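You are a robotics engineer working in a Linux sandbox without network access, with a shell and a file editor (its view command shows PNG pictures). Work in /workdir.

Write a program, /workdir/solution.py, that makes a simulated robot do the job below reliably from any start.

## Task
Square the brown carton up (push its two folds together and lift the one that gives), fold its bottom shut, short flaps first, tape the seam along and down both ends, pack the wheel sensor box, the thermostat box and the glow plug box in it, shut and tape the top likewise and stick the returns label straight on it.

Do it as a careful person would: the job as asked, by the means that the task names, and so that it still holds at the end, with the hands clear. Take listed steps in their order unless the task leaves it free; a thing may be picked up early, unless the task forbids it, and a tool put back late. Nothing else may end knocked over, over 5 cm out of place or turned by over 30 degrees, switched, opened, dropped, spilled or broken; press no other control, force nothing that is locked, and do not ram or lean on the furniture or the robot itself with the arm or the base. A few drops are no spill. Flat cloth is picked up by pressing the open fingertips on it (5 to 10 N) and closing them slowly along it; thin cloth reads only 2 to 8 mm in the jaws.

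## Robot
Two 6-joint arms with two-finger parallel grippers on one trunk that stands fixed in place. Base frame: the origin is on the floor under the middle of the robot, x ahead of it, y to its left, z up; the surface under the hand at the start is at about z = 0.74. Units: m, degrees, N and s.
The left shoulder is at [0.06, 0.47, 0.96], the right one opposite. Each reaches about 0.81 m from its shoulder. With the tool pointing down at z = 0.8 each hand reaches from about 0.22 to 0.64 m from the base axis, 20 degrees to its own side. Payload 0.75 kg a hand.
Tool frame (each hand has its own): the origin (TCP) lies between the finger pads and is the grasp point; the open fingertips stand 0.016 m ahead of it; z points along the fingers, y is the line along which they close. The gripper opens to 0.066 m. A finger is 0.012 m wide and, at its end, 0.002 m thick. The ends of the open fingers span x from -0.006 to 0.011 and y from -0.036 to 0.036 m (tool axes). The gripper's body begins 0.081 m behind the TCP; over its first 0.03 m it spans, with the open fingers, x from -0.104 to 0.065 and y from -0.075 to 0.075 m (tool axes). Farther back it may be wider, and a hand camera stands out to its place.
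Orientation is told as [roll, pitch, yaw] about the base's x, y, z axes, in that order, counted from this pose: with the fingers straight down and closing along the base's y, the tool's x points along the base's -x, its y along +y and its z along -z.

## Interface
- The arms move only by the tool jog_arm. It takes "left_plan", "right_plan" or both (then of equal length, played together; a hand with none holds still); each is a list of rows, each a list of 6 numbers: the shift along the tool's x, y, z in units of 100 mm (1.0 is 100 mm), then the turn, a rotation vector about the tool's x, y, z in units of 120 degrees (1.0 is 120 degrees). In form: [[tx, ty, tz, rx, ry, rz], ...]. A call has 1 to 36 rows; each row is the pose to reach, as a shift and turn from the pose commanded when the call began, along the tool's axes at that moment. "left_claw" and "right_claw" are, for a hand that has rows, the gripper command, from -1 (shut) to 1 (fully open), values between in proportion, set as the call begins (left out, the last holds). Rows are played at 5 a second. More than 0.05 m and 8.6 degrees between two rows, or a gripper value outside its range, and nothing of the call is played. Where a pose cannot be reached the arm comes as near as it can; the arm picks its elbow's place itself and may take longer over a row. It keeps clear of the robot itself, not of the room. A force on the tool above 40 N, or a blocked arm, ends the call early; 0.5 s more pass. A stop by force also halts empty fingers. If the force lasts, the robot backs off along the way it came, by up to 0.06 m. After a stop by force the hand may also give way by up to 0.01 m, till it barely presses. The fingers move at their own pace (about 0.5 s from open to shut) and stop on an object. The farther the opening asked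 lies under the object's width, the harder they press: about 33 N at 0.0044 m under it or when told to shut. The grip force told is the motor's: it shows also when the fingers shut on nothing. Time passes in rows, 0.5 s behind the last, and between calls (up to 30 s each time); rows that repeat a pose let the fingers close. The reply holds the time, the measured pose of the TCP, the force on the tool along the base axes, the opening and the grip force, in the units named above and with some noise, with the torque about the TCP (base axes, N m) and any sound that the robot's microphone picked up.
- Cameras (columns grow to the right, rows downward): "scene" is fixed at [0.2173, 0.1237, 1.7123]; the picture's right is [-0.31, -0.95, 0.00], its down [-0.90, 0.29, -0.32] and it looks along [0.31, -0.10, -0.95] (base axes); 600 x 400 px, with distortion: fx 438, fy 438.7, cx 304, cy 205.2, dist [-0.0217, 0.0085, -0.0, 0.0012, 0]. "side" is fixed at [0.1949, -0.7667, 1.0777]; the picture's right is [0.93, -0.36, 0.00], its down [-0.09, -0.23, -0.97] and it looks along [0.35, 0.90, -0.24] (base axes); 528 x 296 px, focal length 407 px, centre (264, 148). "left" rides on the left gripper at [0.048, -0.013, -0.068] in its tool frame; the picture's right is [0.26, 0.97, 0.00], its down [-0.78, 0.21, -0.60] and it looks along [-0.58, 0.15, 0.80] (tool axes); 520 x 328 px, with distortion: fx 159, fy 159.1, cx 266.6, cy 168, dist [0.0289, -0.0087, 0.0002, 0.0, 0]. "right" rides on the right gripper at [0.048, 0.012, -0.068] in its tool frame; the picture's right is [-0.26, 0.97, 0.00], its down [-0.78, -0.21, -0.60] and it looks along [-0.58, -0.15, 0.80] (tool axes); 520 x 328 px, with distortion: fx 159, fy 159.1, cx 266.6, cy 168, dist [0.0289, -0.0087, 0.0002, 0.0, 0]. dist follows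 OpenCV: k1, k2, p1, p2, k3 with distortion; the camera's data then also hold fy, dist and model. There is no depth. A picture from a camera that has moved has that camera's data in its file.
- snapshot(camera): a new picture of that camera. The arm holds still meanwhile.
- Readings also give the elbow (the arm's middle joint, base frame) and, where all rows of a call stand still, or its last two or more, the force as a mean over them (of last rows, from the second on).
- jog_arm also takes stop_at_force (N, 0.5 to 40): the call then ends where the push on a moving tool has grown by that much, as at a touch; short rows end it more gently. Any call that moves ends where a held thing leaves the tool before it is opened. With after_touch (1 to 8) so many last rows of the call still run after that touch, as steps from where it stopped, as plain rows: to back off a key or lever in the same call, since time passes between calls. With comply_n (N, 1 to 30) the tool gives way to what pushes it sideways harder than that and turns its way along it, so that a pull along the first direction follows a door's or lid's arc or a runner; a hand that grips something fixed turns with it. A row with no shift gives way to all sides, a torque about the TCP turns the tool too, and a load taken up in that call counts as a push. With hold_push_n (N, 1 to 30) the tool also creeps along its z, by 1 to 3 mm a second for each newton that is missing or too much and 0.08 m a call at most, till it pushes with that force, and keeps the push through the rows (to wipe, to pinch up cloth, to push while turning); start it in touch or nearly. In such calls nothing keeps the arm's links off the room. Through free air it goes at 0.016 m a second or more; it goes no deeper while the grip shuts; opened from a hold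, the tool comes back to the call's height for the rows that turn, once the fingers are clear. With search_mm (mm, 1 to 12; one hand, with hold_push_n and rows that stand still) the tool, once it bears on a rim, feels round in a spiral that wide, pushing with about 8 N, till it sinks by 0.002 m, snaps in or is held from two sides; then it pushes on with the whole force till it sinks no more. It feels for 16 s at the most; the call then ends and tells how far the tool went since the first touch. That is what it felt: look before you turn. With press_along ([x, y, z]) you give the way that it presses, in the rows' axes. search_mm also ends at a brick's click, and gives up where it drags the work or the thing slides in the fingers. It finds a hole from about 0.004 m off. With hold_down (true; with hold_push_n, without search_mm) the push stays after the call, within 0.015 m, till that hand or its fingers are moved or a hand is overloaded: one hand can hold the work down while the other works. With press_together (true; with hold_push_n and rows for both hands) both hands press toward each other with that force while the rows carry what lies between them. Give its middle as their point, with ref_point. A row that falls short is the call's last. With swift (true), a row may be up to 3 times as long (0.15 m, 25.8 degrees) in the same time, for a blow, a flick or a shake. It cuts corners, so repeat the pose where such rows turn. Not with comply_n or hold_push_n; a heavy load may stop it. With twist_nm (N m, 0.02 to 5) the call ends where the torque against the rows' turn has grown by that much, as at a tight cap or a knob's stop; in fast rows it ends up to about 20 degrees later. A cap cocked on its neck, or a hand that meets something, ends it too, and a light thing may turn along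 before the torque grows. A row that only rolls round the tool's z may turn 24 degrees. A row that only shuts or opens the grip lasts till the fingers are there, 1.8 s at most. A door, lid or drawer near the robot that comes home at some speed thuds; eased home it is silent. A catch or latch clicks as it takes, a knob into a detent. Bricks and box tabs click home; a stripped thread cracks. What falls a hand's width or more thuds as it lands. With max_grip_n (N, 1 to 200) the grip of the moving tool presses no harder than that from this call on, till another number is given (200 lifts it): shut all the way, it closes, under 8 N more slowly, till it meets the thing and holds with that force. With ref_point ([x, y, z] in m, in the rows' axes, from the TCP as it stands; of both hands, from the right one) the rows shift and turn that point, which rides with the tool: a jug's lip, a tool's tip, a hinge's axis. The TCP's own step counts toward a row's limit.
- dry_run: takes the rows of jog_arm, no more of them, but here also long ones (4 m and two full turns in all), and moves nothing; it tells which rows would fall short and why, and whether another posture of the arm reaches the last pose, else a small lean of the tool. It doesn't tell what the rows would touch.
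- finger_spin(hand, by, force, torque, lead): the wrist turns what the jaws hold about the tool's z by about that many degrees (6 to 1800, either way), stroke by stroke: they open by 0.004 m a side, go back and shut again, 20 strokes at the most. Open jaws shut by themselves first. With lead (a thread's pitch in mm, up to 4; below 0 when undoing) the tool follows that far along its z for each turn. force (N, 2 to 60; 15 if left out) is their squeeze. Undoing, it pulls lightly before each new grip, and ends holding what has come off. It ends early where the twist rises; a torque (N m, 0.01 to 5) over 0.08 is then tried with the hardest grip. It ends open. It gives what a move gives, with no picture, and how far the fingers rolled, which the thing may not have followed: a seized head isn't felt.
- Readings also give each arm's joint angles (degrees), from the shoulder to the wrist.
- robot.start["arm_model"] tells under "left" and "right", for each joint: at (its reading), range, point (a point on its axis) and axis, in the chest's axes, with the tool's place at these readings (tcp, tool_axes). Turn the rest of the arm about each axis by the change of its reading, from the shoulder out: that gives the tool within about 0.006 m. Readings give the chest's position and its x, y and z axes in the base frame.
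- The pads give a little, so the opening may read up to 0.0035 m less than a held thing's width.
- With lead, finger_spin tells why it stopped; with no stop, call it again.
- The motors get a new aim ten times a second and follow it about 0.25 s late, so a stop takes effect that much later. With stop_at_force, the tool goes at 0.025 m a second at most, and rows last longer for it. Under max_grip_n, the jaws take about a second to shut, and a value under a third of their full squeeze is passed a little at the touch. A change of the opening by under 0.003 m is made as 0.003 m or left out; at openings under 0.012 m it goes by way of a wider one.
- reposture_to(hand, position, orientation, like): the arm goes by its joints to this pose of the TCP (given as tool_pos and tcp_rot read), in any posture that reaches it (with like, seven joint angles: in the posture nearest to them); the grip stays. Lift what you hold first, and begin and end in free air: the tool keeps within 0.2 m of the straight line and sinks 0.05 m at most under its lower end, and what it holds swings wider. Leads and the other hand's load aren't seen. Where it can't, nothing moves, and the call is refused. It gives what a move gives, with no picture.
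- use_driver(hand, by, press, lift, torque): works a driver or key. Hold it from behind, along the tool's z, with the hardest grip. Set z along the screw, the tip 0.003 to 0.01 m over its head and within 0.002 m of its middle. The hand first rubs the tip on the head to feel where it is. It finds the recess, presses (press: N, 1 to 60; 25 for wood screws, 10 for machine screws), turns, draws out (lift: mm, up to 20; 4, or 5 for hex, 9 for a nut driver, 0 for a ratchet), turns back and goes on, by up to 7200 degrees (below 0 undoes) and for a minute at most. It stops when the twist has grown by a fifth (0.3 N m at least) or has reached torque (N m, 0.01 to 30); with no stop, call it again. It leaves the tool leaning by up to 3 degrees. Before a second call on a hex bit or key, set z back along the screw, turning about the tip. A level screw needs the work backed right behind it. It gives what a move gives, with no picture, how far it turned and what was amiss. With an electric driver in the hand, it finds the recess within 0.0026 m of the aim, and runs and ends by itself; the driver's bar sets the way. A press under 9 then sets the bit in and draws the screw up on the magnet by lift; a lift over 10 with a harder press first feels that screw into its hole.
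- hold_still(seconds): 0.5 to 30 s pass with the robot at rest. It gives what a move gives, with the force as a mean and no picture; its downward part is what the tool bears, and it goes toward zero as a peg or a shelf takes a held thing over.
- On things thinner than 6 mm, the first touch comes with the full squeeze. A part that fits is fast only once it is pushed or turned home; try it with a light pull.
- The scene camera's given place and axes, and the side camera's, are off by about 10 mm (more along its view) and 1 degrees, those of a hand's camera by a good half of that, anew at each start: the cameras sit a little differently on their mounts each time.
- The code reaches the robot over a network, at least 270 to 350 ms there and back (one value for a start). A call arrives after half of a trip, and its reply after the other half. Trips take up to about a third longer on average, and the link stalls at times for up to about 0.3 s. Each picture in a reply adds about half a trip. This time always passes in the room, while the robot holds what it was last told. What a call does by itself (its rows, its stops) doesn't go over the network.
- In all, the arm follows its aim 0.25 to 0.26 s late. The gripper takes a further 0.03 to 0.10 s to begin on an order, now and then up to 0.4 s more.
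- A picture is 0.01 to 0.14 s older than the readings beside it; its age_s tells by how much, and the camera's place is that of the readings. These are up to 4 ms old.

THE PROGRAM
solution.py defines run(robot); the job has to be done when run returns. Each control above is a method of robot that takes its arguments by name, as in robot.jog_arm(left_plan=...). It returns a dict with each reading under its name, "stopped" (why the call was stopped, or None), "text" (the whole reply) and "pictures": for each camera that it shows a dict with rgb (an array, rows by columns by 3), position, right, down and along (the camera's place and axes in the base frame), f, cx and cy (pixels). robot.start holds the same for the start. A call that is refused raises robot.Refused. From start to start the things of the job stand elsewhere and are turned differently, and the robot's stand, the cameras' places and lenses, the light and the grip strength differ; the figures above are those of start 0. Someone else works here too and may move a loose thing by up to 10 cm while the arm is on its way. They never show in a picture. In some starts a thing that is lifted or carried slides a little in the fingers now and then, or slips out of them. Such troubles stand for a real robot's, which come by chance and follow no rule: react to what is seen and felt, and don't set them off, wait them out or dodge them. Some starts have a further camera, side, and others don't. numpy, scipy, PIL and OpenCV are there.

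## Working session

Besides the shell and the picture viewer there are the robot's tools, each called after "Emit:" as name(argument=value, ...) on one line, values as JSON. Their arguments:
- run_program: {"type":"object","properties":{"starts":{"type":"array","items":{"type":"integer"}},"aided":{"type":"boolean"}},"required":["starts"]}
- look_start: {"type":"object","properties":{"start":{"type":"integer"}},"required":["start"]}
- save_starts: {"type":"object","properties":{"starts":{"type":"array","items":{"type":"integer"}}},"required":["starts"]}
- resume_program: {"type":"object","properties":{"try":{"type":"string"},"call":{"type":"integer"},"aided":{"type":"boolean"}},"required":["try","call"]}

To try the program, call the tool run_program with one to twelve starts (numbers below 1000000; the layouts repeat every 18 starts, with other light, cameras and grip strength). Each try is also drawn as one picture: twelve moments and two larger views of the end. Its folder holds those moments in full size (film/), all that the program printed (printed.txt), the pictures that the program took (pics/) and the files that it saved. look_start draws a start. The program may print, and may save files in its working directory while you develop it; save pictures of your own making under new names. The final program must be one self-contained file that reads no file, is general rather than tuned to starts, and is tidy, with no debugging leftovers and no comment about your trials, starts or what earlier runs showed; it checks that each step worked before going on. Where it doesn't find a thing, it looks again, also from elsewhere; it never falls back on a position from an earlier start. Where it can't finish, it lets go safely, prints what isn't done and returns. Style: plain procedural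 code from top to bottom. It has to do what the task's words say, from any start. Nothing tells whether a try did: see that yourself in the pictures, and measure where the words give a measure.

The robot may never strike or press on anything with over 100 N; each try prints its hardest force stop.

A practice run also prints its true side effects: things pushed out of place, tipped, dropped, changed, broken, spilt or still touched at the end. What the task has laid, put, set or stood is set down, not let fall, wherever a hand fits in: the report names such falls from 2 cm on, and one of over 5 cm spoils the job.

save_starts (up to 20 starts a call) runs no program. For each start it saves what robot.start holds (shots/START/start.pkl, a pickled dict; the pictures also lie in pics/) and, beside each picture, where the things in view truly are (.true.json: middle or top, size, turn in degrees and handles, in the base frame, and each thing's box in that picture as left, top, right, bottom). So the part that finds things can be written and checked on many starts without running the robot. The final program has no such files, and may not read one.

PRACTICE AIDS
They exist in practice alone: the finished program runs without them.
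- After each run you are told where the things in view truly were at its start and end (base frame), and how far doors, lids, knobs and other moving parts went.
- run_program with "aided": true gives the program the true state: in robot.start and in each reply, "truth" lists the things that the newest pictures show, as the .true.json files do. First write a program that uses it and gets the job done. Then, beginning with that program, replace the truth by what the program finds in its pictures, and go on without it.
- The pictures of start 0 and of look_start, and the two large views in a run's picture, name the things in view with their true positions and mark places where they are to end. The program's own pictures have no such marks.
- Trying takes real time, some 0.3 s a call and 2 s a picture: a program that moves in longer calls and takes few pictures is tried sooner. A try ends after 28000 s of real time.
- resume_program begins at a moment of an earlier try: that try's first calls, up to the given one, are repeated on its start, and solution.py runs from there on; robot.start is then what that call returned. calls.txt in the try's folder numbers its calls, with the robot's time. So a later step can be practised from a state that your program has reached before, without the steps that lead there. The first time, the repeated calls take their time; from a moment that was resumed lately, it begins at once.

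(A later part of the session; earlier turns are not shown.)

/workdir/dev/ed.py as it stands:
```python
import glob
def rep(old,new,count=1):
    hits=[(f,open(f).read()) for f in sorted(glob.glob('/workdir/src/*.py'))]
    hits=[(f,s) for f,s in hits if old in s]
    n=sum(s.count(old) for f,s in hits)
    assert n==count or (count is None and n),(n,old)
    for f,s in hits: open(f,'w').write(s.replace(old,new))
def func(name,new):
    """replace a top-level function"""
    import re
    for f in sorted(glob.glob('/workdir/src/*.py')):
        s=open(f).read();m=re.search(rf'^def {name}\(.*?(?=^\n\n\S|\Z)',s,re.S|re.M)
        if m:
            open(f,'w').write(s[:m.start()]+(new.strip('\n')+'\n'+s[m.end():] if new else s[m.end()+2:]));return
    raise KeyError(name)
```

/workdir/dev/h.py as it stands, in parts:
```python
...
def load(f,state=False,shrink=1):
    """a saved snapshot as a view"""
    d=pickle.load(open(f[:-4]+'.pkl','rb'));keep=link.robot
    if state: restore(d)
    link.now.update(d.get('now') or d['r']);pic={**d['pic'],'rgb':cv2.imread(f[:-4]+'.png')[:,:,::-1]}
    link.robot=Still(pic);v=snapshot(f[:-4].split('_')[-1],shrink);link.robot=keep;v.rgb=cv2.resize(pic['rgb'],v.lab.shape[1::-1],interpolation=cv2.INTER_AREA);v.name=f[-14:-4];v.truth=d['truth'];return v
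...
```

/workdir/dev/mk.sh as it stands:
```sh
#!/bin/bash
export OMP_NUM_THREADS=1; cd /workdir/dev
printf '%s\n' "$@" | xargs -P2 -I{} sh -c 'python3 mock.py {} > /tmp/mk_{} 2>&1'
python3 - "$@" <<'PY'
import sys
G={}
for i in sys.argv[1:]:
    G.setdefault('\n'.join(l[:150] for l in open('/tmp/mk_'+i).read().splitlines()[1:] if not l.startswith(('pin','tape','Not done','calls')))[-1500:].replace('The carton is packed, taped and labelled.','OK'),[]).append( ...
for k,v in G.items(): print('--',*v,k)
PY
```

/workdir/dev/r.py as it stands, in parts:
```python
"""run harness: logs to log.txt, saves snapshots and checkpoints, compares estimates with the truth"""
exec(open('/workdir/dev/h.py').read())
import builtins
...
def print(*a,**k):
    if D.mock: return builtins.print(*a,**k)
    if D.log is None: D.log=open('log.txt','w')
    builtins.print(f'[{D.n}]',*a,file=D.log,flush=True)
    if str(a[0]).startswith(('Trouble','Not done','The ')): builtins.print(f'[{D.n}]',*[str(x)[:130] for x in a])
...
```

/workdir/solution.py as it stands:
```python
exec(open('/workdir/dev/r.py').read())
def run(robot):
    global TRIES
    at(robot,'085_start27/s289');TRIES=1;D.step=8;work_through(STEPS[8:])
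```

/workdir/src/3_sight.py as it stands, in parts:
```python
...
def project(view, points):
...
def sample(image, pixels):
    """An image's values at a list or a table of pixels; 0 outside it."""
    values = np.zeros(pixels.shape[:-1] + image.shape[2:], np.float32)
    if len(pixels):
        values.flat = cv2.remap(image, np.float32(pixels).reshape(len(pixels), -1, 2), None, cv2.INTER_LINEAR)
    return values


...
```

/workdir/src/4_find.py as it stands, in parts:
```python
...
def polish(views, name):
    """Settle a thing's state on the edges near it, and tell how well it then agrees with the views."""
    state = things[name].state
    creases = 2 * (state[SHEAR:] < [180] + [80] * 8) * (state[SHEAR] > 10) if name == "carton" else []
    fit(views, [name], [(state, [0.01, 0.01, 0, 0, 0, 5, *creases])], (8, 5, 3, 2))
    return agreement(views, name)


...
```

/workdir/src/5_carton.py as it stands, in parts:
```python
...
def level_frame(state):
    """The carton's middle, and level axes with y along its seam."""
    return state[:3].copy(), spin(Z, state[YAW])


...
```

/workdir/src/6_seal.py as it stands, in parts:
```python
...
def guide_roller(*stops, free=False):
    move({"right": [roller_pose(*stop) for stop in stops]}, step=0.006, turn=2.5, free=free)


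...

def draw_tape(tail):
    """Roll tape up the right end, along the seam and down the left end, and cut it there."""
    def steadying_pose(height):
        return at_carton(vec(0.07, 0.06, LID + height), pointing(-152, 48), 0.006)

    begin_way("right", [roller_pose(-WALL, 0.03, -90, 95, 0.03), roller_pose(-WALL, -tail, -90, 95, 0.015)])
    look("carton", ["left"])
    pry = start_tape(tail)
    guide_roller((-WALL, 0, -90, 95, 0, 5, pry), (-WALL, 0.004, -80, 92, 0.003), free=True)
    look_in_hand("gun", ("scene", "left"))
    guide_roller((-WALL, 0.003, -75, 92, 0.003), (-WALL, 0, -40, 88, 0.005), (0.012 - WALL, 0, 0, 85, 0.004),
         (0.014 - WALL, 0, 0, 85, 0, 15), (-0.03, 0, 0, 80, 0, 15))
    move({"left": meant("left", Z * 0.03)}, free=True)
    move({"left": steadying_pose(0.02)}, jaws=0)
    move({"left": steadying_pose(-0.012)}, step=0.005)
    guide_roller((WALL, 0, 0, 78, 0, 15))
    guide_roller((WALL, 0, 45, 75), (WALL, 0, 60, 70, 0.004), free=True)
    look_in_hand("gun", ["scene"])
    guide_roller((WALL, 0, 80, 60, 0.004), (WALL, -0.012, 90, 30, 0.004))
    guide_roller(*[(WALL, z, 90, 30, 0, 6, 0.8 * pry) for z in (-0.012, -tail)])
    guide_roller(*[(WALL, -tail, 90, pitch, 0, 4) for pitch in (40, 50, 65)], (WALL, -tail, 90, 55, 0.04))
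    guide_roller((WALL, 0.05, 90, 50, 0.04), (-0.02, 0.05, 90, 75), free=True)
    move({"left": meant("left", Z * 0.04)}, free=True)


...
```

```bash
cd /workdir && cat > /tmp/e.py <<'EOF'
import sys; sys.path.insert(0,'/workdir/dev')
from ed import *
rep('''def draw_tape(tail):
    """Roll tape up the right end, along the seam and down the left end, and cut it there."""
''','''def cut_tape(tail, pry):
    """Tip the gun against the left wall till its blade cuts the tape, and take it away."""
    link.heard = ""
    for pitch in (40, 50, 57, 64, 71):
        if "snap" not in link.heard:
            guide_roller((WALL, -tail, 90, pitch, 0, 5, pry))
    guide_roller((WALL, -tail, 90, 55, 0.04))
    guide_roller((WALL, 0.05, 90, 50, 0.04), (-0.02, 0.05, 90, 75), free=True)


def draw_tape(tail):
    """Roll tape up the right end, along the seam and down the left end, and cut it there."""
''')
rep('''    guide_roller(*[(WALL, -tail, 90, pitch, 0, 4) for pitch in (40, 50, 65)], (WALL, -tail, 90, 55, 0.04))
    guide_roller((WALL, 0.05, 90, 50, 0.04), (-0.02, 0.05, 90, 75), free=True)
''','''    cut_tape(tail, 0.8 * pry)
''')
rep('''0.004),
         (0.014 - WALL''','''0.004),
                 (0.014 - WALL''')
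EOF
python3 /tmp/e.py
cat > dev/build.sh <<'EOF'
#!/bin/bash
# concatenate src into solution.py
cd /workdir; python3 - <<'PY'
import glob
open('solution.py','w').write('\n\n\n'.join(open(f).read().strip('\n') for f in sorted(glob.glob('src/*.py')))+'\n')
PY
python3 -m py_compile solution.py && wc -l solution.py
EOF
cat > dev/stub.sh <<'EOF'
#!/bin/bash
# stub.sh 'body of run'
printf "exec(open('/workdir/dev/r.py').read())\ndef run(robot):\n    global TRIES\n    %s\n" "$1" > /workdir/solution.py
EOF
chmod +x dev/*.sh; dev/mk.sh 0 3; dev/stub.sh 'go(robot,tries=2)'; cat solution.py
```

```text
-- 0 OK
-- 3 OK
   square_up:109>pin_lower_layer:94 trunk left -0.0
exec(open('/workdir/dev/r.py').read())
def run(robot):
    global TRIES
    go(robot,tries=2)
```

Emit:
run_program(starts=[24,29,32,39,43,44], aided=true)

```text
start 24: the program ran to its end; ended at 736 s after 287 calls; force stops 0; side effects: none; picture: runs/089_start24/film.png
truly, at the start (base frame, m): brown carton middle [0.431, 0.033, 0.742], turned -82.0 degrees; wheel sensor box middle [0.364, 0.289, 0.758], turned 73.0 degrees; brown carton inside top [0.387, 0.027, 0.828], turned -82.0 degrees; thermostat box middle [0.494, 0.258, 0.76], turned -63.0 degrees; glow plug box middle [0.68, 0.249, 0.754], turned 13.0 degrees; returns label middle [0.43, -0.346, 0.815], turned -77.0 degrees; brown carton back bottom flap middle [0.361, -0.148, 0.752], turned to 0.0 degrees (shut 90.0, open 0.0); brown carton right bottom flap middle [0.37, -0.183, 0.745], turned to -0.0 degrees (shut 90.0, open 0.0); brown carton back wall middle [0.454, -0.136, 0.752], turned to 178.0 degrees (shut 90.0, open 0.0); brown carton front bottom flap middle [0.339, 0.02, 0.742], turned to 0.0 degrees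 (shut 90.0, open 0.0); brown carton left bottom flap middle [0.338, 0.055, 0.749], turned to 0.0 degrees (shut 90.0, open 0.0); brown carton left wall middle [0.427, 0.067, 0.749], turned to 2.0 degrees (shut 90.0, open 0.0); brown carton back top flap middle [0.547, -0.123, 0.752], turned to 0.0 degrees (shut 90.0, open 0.0); brown carton left top flap middle [0.516, 0.08, 0.749], turned to 0.0 degrees (shut 90.0, open 0.0); label feeder middle [0.455, -0.34, 0.777], turned -77.0 degrees; brown carton front top flap middle [0.524, 0.045, 0.742], turned to 0.0 degrees (shut 90.0, open 0.0)
truly, at the end (base frame, m): brown carton middle [0.378, -0.121, 0.876], turned -44.0 degrees; wheel sensor box middle [0.363, 0.294, 0.758], turned 73.0 degrees; brown carton inside top [0.438, -0.059, 0.921], turned -44.0 degrees; thermostat box middle [0.497, 0.301, 0.76], turned -69.0 degrees; glow plug box middle [0.68, 0.249, 0.754], turned 13.0 degrees; returns label middle [0.43, -0.346, 0.815], turned -77.0 degrees; label feeder middle [0.455, -0.34, 0.777], turned -77.0 degrees; brown carton front bottom flap middle [0.408, -0.091, 0.927], turned to 90.2 degrees (shut 90.0, open 0.0); brown carton front top flap middle [0.378, -0.121, 0.783], turned to 0.9 degrees (shut 90.0, open 0.0); brown carton right bottom flap middle [0.498, -0.116, 0.923], turned to 90.0 degrees (shut 90.0, open 0.0); brown carton right wall middle [0.528, -0.147, 0.876], turned to 87.7 degrees (shut 90.0, open 0.0); red tape gun middle [0.622, -0.438, 0.769], turned -94.0 degrees
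truly, parts that move: brown carton back bottom flap turns from 90 (shut) to 0 (open) degrees: 0 at the start, -1.4 to 90.3 on the way, 90.2 at the end; brown carton right bottom flap turns from 90 (shut) to 0 (open) degrees: -0 at the start, -0.2 to 147.1 on the way, 90 at the end; brown carton back wall turns from 90 (shut) to 0 (open) degrees: 178 at the start, 45.2 to 178 on the way, 92.3 at the end; brown carton front bottom flap turns from 90 (shut) to 0 (open) degrees: 0 at the start, -1 to 90.3 on the way, 90.2 at the end; brown carton left bottom flap turns from 90 (shut) to 0 (open) degrees: 0 at the start, -1.1 to 152.9 on the way, 93.1 at the end; brown carton left wall turns from 90 (shut) to 0 (open) degrees: 2 at the start, 2 to 134.8 on the way, 87.7 at the end; brown carton back top flap turns from 90 (shut) to 0 (open) degrees: 0 at the start, -3.1 to 1.2 on the way, -0.2 at the end; brown carton left top flap turns from 90 (shut) to 0 (open) degrees: 0 at the start, 0 to 0 on the way, -0 at the end
[208] Trouble while shutting and taping the bottom: the tape does not lie all along the seam and down both ends.
[285] Trouble while shutting and taping the bottom: the tape does not lie all along the seam and down both ends.
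[287] Not done: shutting and taping the bottom, turning the carton over, packing the wheel sensor box, packing the thermostat box, packing the glo

start 29: the program ran to its end; ended at 1630 s after 632 calls; force stops 1, the hardest at 43 N; side effects: none; picture: runs/089_start29/film.png
truly, at the start (base frame, m): brown carton middle [0.383, 0.058, 0.742], turned -67.0 degrees; wheel sensor box middle [0.275, 0.307, 0.758], turned -81.0 degrees; brown carton inside top [0.342, 0.041, 0.828], turned -67.0 degrees; thermostat box middle [0.401, 0.259, 0.76], turned -73.0 degrees; glow plug box middle [0.406, 0.43, 0.754], turned 145.0 degrees; returns label middle [0.309, -0.347, 0.815], turned -80.0 degrees; brown carton front bottom flap middle [0.296, 0.022, 0.742], turned to 0.0 degrees (shut 90.0, open 0.0); brown carton left bottom flap middle [0.286, 0.056, 0.749], turned to 0.0 degrees (shut 90.0, open 0.0); brown carton back bottom flap middle [0.362, -0.135, 0.752], turned to 0.0 degrees (shut 90.0, open 0.0); brown carton left wall middle [0.369, 0.09, 0.749], turned to 2.0 degrees (shut 90.0, open 0.0); brown carton back wall middle [0.449, -0.099, 0.752], turned to 178.0 degrees (shut 90.0, open 0.0); brown carton right bottom flap middle [0.379, -0.166, 0.745], turned to -0.0 degrees (shut 90.0, open 0.0); brown carton front top flap middle [0.469, 0.094, 0.742], turned to 0.0 degrees (shut 90.0, open 0.0); brown carton left top flap middle [0.452, 0.125, 0.749], turned to 0.0 degrees (shut 90.0, open 0.0); brown carton back top flap middle [0.535, -0.062, 0.752], turned to 0.0 degrees (shut 90.0, open 0.0); label feeder middle [0.335, -0.343, 0.777], turned -80.0 degrees
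truly, at the end (base frame, m): brown carton middle [0.513, 0.004, 0.792], turned -54.0 degrees; returns label middle [0.309, -0.347, 0.815], turned -80.0 degrees; label feeder middle [0.335, -0.343, 0.777], turned -80.0 degrees; red tape gun middle [0.501, -0.425, 0.769], turned -91.0 degrees; brown carton back wall middle [0.375, -0.101, 0.792], turned to 91.5 degrees (shut 90.0, open 0.0)
truly, parts that move: brown carton front bottom flap turns from 90 (shut) to 0 (open) degrees: 0 at the start, -0.7 to 90.3 on the way, 90 at the end; brown carton left bottom flap turns from 90 (shut) to 0 (open) degrees: 0 at the start, 0 to 152.4 on the way, 89.7 at the end; brown carton back bottom flap turns from 90 (shut) to 0 (open) degrees: 0 at the start, -0.1 to 90.3 on the way, 90 at the end; brown carton left wall turns from 90 (shut) to 0 (open) degrees: 2 at the start, 2 to 135 on the way, 88.5 at the end; brown carton back wall turns from 90 (shut) to 0 (open) degrees: 178 at the start, 45 to 178 on the way, 91.5 at the end; brown carton right bottom flap turns from 90 (shut) to 0 (open) degrees: -0 at the start, -0.5 to 146.5 on the way, 89.7 at the end; brown carton front top flap turns from 90 (shut) to 0 (open) degrees: 0 at the start, 0 to 90.3 on the way, 90.2 at the end; brown carton left top flap turns from 90 (shut) to 0 (open) degrees: 0 at the start, 0 to 153 on the way, 93.2 at the end
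[228] Trouble while shutting and taping the bottom: the tape does not lie all along the seam and down both ends.
[450] Trouble while centring the boxes: stopped in row 10 (left hand): the force on the tool passed its limit at 43 N (the readings are 
[554] Trouble while shutting and taping the top: the tape does not lie all along the seam and down both ends.
[630] Trouble while shutting and taping the top: the tape does not lie all along the seam and down both ends.
[632] Not done: shutting and taping the top, sticking the label on, taking the hands clear

start 32: the program ran to its end; ended at 1572 s after 615 calls; force stops 0; side effects: none; picture: runs/089_start32/film.png
truly, at the start (base frame, m): brown carton middle [0.471, 0.049, 0.742], turned -95.0 degrees; wheel sensor box middle [0.401, 0.359, 0.758], turned -11.0 degrees; brown carton inside top [0.427, 0.053, 0.828], turned -95.0 degrees; thermostat box middle [0.42, 0.247, 0.76], turned 171.0 degrees; glow plug box middle [0.532, 0.361, 0.754], turned -124.0 degrees; returns label middle [0.415, -0.321, 0.815], turned -92.0 degrees; brown carton back bottom flap middle [0.362, -0.112, 0.752], turned to 0.0 degrees (shut 90.0, open 0.0); brown carton front bottom flap middle [0.378, 0.058, 0.742], turned to 0.0 degrees (shut 90.0, open 0.0); brown carton back wall middle [0.455, -0.12, 0.752], turned to 178.0 degrees (shut 90.0, open 0.0); brown carton left bottom flap middle [0.385, 0.092, 0.749], turned to 0.0 degrees (shut 90.0, open 0.0); brown carton left wall middle [0.475, 0.084, 0.749], turned to 2.0 degrees (shut 90.0, open 0.0); brown carton back top flap middle [0.549, -0.129, 0.752], turned to 0.0 degrees (shut 90.0, open 0.0); brown carton front top flap middle [0.565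, 0.04, 0.742], turned to 0.0 degrees (shut 90.0, open 0.0); brown carton left top flap middle [0.564, 0.075, 0.749], turned to 0.0 degrees (shut 90.0, open 0.0); label feeder middle [0.441, -0.322, 0.777], turned -92.0 degrees
truly, at the end (base frame, m): brown carton middle [0.52, -0.003, 0.792], turned -57.0 degrees; wheel sensor box middle [0.406, -0.086, 0.765], turned -56.0 degrees; thermostat box middle [0.49, -0.02, 0.765], turned 124.0 degrees; glow plug box middle [0.449, -0.055, 0.761], turned 123.0 degrees; returns label middle [0.411, -0.076, 0.845], turned -148.0 degrees; label feeder middle [0.441, -0.322, 0.777], turned -92.0 degrees; brown carton back wall middle [0.378, -0.103, 0.792], turned to 92.2 degrees (shut 90.0, open 0.0)
truly, parts that move: brown carton back bottom flap turns from 90 (shut) to 0 (open) degrees: 0 at the start, 0 to 90.3 on the way, 90 at the end; brown carton front bottom flap turns from 90 (shut) to 0 (open) degrees: 0 at the start, -0.4 to 90.3 on the way, 90 at the end; brown carton back wall turns from 90 (shut) to 0 (open) degrees: 178 at the start, 45 to 178 on the way, 92.2 at the end; brown carton left bottom flap turns from 90 (shut) to 0 (open) degrees: 0 at the start, -0.1 to 153.1 on the way, 89.7 at the end; brown carton left wall turns from 90 (shut) to 0 (open) degrees: 2 at the start, 2 to 135 on the way, 87.8 at the end; brown carton back top flap turns from 90 (shut) to 0 (open) degrees: 0 at the start, -2.6 to 90.3 on the way, 90.2 at the end; brown carton front top flap turns from 90 (shut) to 0 (open) degrees: 0 at the start, 0 to 90.3 on the way, 90.2 at the end; brown carton left top flap turns from 90 (shut) to 0 (open) degrees: 0 at the start, -0.8 to 147.9 on the way, 90 at the end
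[204] Trouble while shutting and taping the bottom: the tape does not lie all along the seam and down both ends.
[373] Trouble while packing the wheel sensor box: the wheel sensor box does not stay in its place.
[615] The carton is packed, taped and labelled.

start 39: the program ran to its end; ended at 1214 s after 478 calls; force stops 1, the hardest at 45 N; side effects: none; picture: runs/089_start39/film.png
truly, at the start (base frame, m): brown carton middle [0.342, 0.123, 0.742], turned -70.0 degrees; wheel sensor box middle [0.54, 0.288, 0.758], turned -61.0 degrees; brown carton inside top [0.3, 0.108, 0.828], turned -70.0 degrees; thermostat box middle [0.281, 0.35, 0.76], turned -110.0 degrees; glow plug box middle [0.497, 0.391, 0.754], turned 172.0 degrees; returns label middle [0.278, -0.364, 0.815], turned -80.0 degrees; brown carton back bottom flap middle [0.311, -0.069, 0.752], turned to 0.0 degrees (shut 90.0, open 0.0); brown carton front bottom flap middle [0.254, 0.091, 0.742], turned to 0.0 degrees (shut 90.0, open 0.0); brown carton left bottom flap middle [0.246, 0.126, 0.749], turned to 0.0 degrees (shut 90.0, open 0.0); brown carton back wall middle [0.399, -0.037, 0.752], turned to 178.0 degrees (shut 90.0, open 0.0); brown carton right bottom flap middle [0.326, -0.1, 0.745], turned to -0.0 degrees (shut 90.0, open 0.0); brown carton left wall middle [0.331, 0.156, 0.749], turned to 2.0 degrees (shut 90.0, open 0.0); brown carton right wall middle [0.411, -0.07, 0.745], turned to 2.0 degrees (shut 90.0, open 0.0); brown carton back top flap middle [0.488, -0.006, 0.752], turned to 0.0 degrees (shut 90.0, open 0.0); brown carton front top flap middle [0.431, 0.154, 0.742], turned to 0.0 degrees (shut 90.0, open 0.0); brown carton left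 top flap middle [0.415, 0.186, 0.749], turned to 0.0 degrees (shut 90.0, open 0.0)
truly, at the end (base frame, m): brown carton middle [0.508, -0.003, 0.792], turned -54.0 degrees; thermostat box middle [0.479, -0.02, 0.765], turned 126.0 degrees; returns label middle [0.404, -0.082, 0.845], turned -146.0 degrees; label feeder middle [0.304, -0.359, 0.777], turned -80.0 degrees; red tape gun middle [0.58, -0.46, 0.769], turned -98.0 degrees; brown carton back wall middle [0.37, -0.109, 0.792], turned to 92.2 degrees (shut 90.0, open 0.0)
truly, parts that move: brown carton back bottom flap turns from 90 (shut) to 0 (open) degrees: 0 at the start, 0 to 90.3 on the way, 90 at the end; brown carton front bottom flap turns from 90 (shut) to 0 (open) degrees: 0 at the start, 0 to 90.3 on the way, 90 at the end; brown carton left bottom flap turns from 90 (shut) to 0 (open) degrees: 0 at the start, -0.3 to 153.4 on the way, 89.7 at the end; brown carton back wall turns from 90 (shut) to 0 (open) degrees: 178 at the start, 45.5 to 178 on the way, 92.2 at the end; brown carton right bottom flap turns from 90 (shut) to 0 (open) degrees: -0 at the start, -1.1 to 146.7 on the way, 89.7 at the end; brown carton left wall turns from 90 (shut) to 0 (open) degrees: 2 at the start, 2 to 134.5 on the way, 87.8 at the end; brown carton right wall turns from 90 (shut) to 0 (open) degrees: 2 at the start, 2 to 134.5 on the way, 87.8 at the end; brown carton back top flap turns from 90 (shut) to 0 (open) degrees: 0 at the start, -3.1 to 90.3 on the way, 90.2 at the end
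[296] Trouble while packing the thermostat box: stopped in row 11 (left hand): the force on the tool passed its limit at 45 N (the readi
[478] The carton is packed, taped and labelled.

start 43: the program ran to its end; ended at 698 s after 285 calls; force stops 0; side effects: none; picture: runs/089_start43/film.png
truly, at the start (base frame, m): brown carton middle [0.455, 0.062, 0.742], turned -83.0 degrees; wheel sensor box middle [0.353, 0.289, 0.758], turned 137.0 degrees; brown carton inside top [0.41, 0.056, 0.828], turned -83.0 degrees; thermostat box middle [0.455, 0.259, 0.76], turned -87.0 degrees; glow plug box middle [0.413, 0.416, 0.754], turned 74.0 degrees; returns label middle [0.31, -0.367, 0.815], turned -94.0 degrees; brown carton left bottom flap middle [0.361, 0.085, 0.749], turned to 0.0 degrees (shut 90.0, open 0.0); brown carton left wall middle [0.45, 0.096, 0.749], turned to 2.0 degrees (shut 90.0, open 0.0); brown carton back bottom flap middle [0.382, -0.119, 0.752], turned to 0.0 degrees (shut 90.0, open 0.0); brown carton front bottom flap middle [0.362, 0.05, 0.742], turned to 0.0 degrees (shut 90.0, open 0.0); brown carton right bottom flap middle [0.391, -0.153, 0.745], turned to -0.0 degrees (shut 90.0, open 0.0); brown carton left top flap middle [0.54, 0.107, 0.749], turned to 0.0 degrees (shut 90.0, open 0.0); brown carton back wall middle [0.476, -0.107, 0.752], turned to 178.0 degrees (shut 90.0, open 0.0); brown carton right wall middle [0.48, -0.142, 0.745], turned to 2.0 degrees (shut 90.0, open 0.0); brown carton front top flap middle [0.548, 0.073, 0.742], turned to 0.0 degrees (shut 90.0, open 0.0); brown carton back top flap middle [0.569, -0.096, 0.752], turned to 0.0 degrees (shut 90.0, open 0.0)
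truly, at the end (base frame, m): brown carton middle [0.376, -0.116, 0.876], turned -44.0 degrees; wheel sensor box middle [0.353, 0.289, 0.758], turned 137.0 degrees; brown carton inside top [0.437, -0.054, 0.921], turned -44.0 degrees; thermostat box middle [0.456, 0.272, 0.76], turned -91.0 degrees; glow plug box middle [0.413, 0.416, 0.754], turned 74.0 degrees; returns label middle [0.31, -0.367, 0.815], turned -94.0 degrees; label feeder middle [0.336, -0.368, 0.777], turned -94.0 degrees; red tape gun middle [0.529, -0.428, 0.769], turned -103.0 degrees; brown carton front bottom flap middle [0.406, -0.085, 0.927], turned to 90.2 degrees (shut 90.0, open 0.0); brown carton front top flap middle [0.377, -0.116, 0.783], turned to 1.0 degrees (shut 90.0, open 0.0); brown carton right bottom flap middle [0.497, -0.11, 0.923], turned to 89.9 degrees (shut 90.0, open 0.0)
truly, parts that move: brown carton left bottom flap turns from 90 (shut) to 0 (open) degrees: 0 at the start, 0 to 143.5 on the way, 89.9 at the end; brown carton left wall turns from 90 (shut) to 0 (open) degrees: 2 at the start, 2 to 134.9 on the way, 87.8 at the end; brown carton back bottom flap turns from 90 (shut) to 0 (open) degrees: 0 at the start, 0 to 90.2 on the way, 90.1 at the end; brown carton front bottom flap turns from 90 (shut) to 0 (open) degrees: 0 at the start, -0.6 to 90.3 on the way, 90.2 at the end; brown carton right bottom flap turns from 90 (shut) to 0 (open) degrees: -0 at the start, -0 to 147.1 on the way, 89.9 at the end; brown carton left top flap turns from 90 (shut) to 0 (open) degrees: 0 at the start, 0 to 0 on the way, -0 at the end; brown carton back wall turns from 90 (shut) to 0 (open) degrees: 178 at the start, 45.1 to 178 on the way, 92.2 at the end; brown carton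 right wall turns from 90 (shut) to 0 (open) degrees: 2 at the start, 2 to 134.9 on the way, 87.8 at the end
[206] Trouble while shutting and taping the bottom: the tape does not lie all along the seam and down both ends.
[283] Trouble while shutting and taping the bottom: the tape does not lie all along the seam and down both ends.
[285] Not done: shutting and taping the bottom, turning the carton over, packing the wheel sensor box, packing the thermostat box, packing the glo

start 44: the program ran to its end; ended at 1179 s after 435 calls; force stops 0; side effects: none; picture: runs/089_start44/film.png
truly, at the start (base frame, m): wheel sensor box middle [0.354, 0.37, 0.758], turned -91.0 degrees; brown carton inside top [0.429, 0.171, 0.828], turned -88.0 degrees; thermostat box middle [0.605, 0.369, 0.76], turned 118.0 degrees; glow plug box middle [0.477, 0.395, 0.754], turned 152.0 degrees; returns label middle [0.416, -0.338, 0.815], turned -116.0 degrees; brown carton back bottom flap middle [0.384, -0.001, 0.752], turned to 0.0 degrees (shut 90.0, open 0.0); brown carton right bottom flap middle [0.389, -0.036, 0.745], turned to -0.0 degrees (shut 90.0, open 0.0); brown carton back wall middle [0.478, 0.002, 0.752], turned to 178.0 degrees (shut 90.0, open 0.0); brown carton right wall middle [0.479, -0.033, 0.745], turned to 2.0 degrees (shut 90.0, open 0.0); brown carton front bottom flap middle [0.379, 0.169, 0.742], turned to 0.0 degrees (shut 90.0, open 0.0); brown carton left bottom flap middle [0.382, 0.204, 0.749], turned to 0.0 degrees (shut 90.0, open 0.0); brown carton back top flap middle [0.572, 0.005, 0.752], turned to 0.0 degrees (shut 90.0, open 0.0); brown carton left wall middle [0.472, 0.207, 0.749], turned to 2.0 degrees (shut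 90.0, open 0.0); brown carton right top flap middle [0.569, -0.03, 0.745], turned to -0.0 degrees (shut 90.0, open 0.0); brown carton front top flap middle [0.567, 0.175, 0.742], turned to 0.0 degrees (shut 90.0, open 0.0); brown carton left top flap middle [0.562, 0.21, 0.749], turned to 0.0 degrees (shut 90.0, open 0.0)
truly, at the end (base frame, m): brown carton middle [0.496, 0.015, 0.792], turned -54.0 degrees; wheel sensor box middle [0.396, -0.077, 0.764], turned 128.0 degrees; brown carton inside top [0.426, -0.036, 0.748], turned -54.0 degrees; thermostat box middle [0.472, -0.01, 0.766], turned 125.0 degrees; glow plug box middle [0.43, -0.041, 0.761], turned 128.0 degrees; returns label middle [0.416, -0.338, 0.815], turned -116.0 degrees; label feeder middle [0.439, -0.35, 0.777], turned -116.0 degrees; brown carton back top flap middle [0.359, -0.093, 0.886], turned to -1.4 degrees (shut 90.0, open 0.0); brown carton right top flap middle [0.499, -0.136, 0.882], turned to 0.3 degrees (shut 90.0, open 0.0); brown carton left top flap middle [0.355, 0.06, 0.882], turned to -0.1 degrees (shut 90.0, open 0.0); brown carton back wall middle [0.359, -0.092, 0.792], turned to 92.2 degrees (shut 90.0, open 0.0)
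truly, parts that move: brown carton back bottom flap turns from 90 (shut) to 0 (open) degrees: 0 at the start, 0 to 90.3 on the way, 90.1 at the end; brown carton right bottom flap turns from 90 (shut) to 0 (open) degrees: -0 at the start, -0 to 147.1 on the way, 89.8 at the end; brown carton back wall turns from 90 (shut) to 0 (open) degrees: 178 at the start, 45.3 to 178 on the way, 92.2 at the end; brown carton right wall turns from 90 (shut) to 0 (open) degrees: 2 at the start, 2 to 134.7 on the way, 87.8 at the end; brown carton front bottom flap turns from 90 (shut) to 0 (open) degrees: 0 at the start, 0 to 90.4 on the way, 90.1 at the end; brown carton left bottom flap turns from 90 (shut) to 0 (open) degrees: 0 at the start, -0.6 to 153.3 on the way, 89.8 at the end; brown carton back top flap turns from 90 (shut) to 0 (open) degrees: 0 at the start, -2.8 to 1.3 on the way, -1.4 at the end; brown carton left wall turns from 90 (shut) to 0 (open) degrees: 2 at the start, 2 to 134.7 on the way, 87.8 at the end
[381] Trouble while centring the boxes: a box lies in the way of the short flaps.
[433] Trouble while centring the boxes: a box lies in the way of the short flaps.
[435] Not done: centring the boxes, folding the top's short flaps, shutting and taping the top, sticking the label on, taking the hands clear
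```

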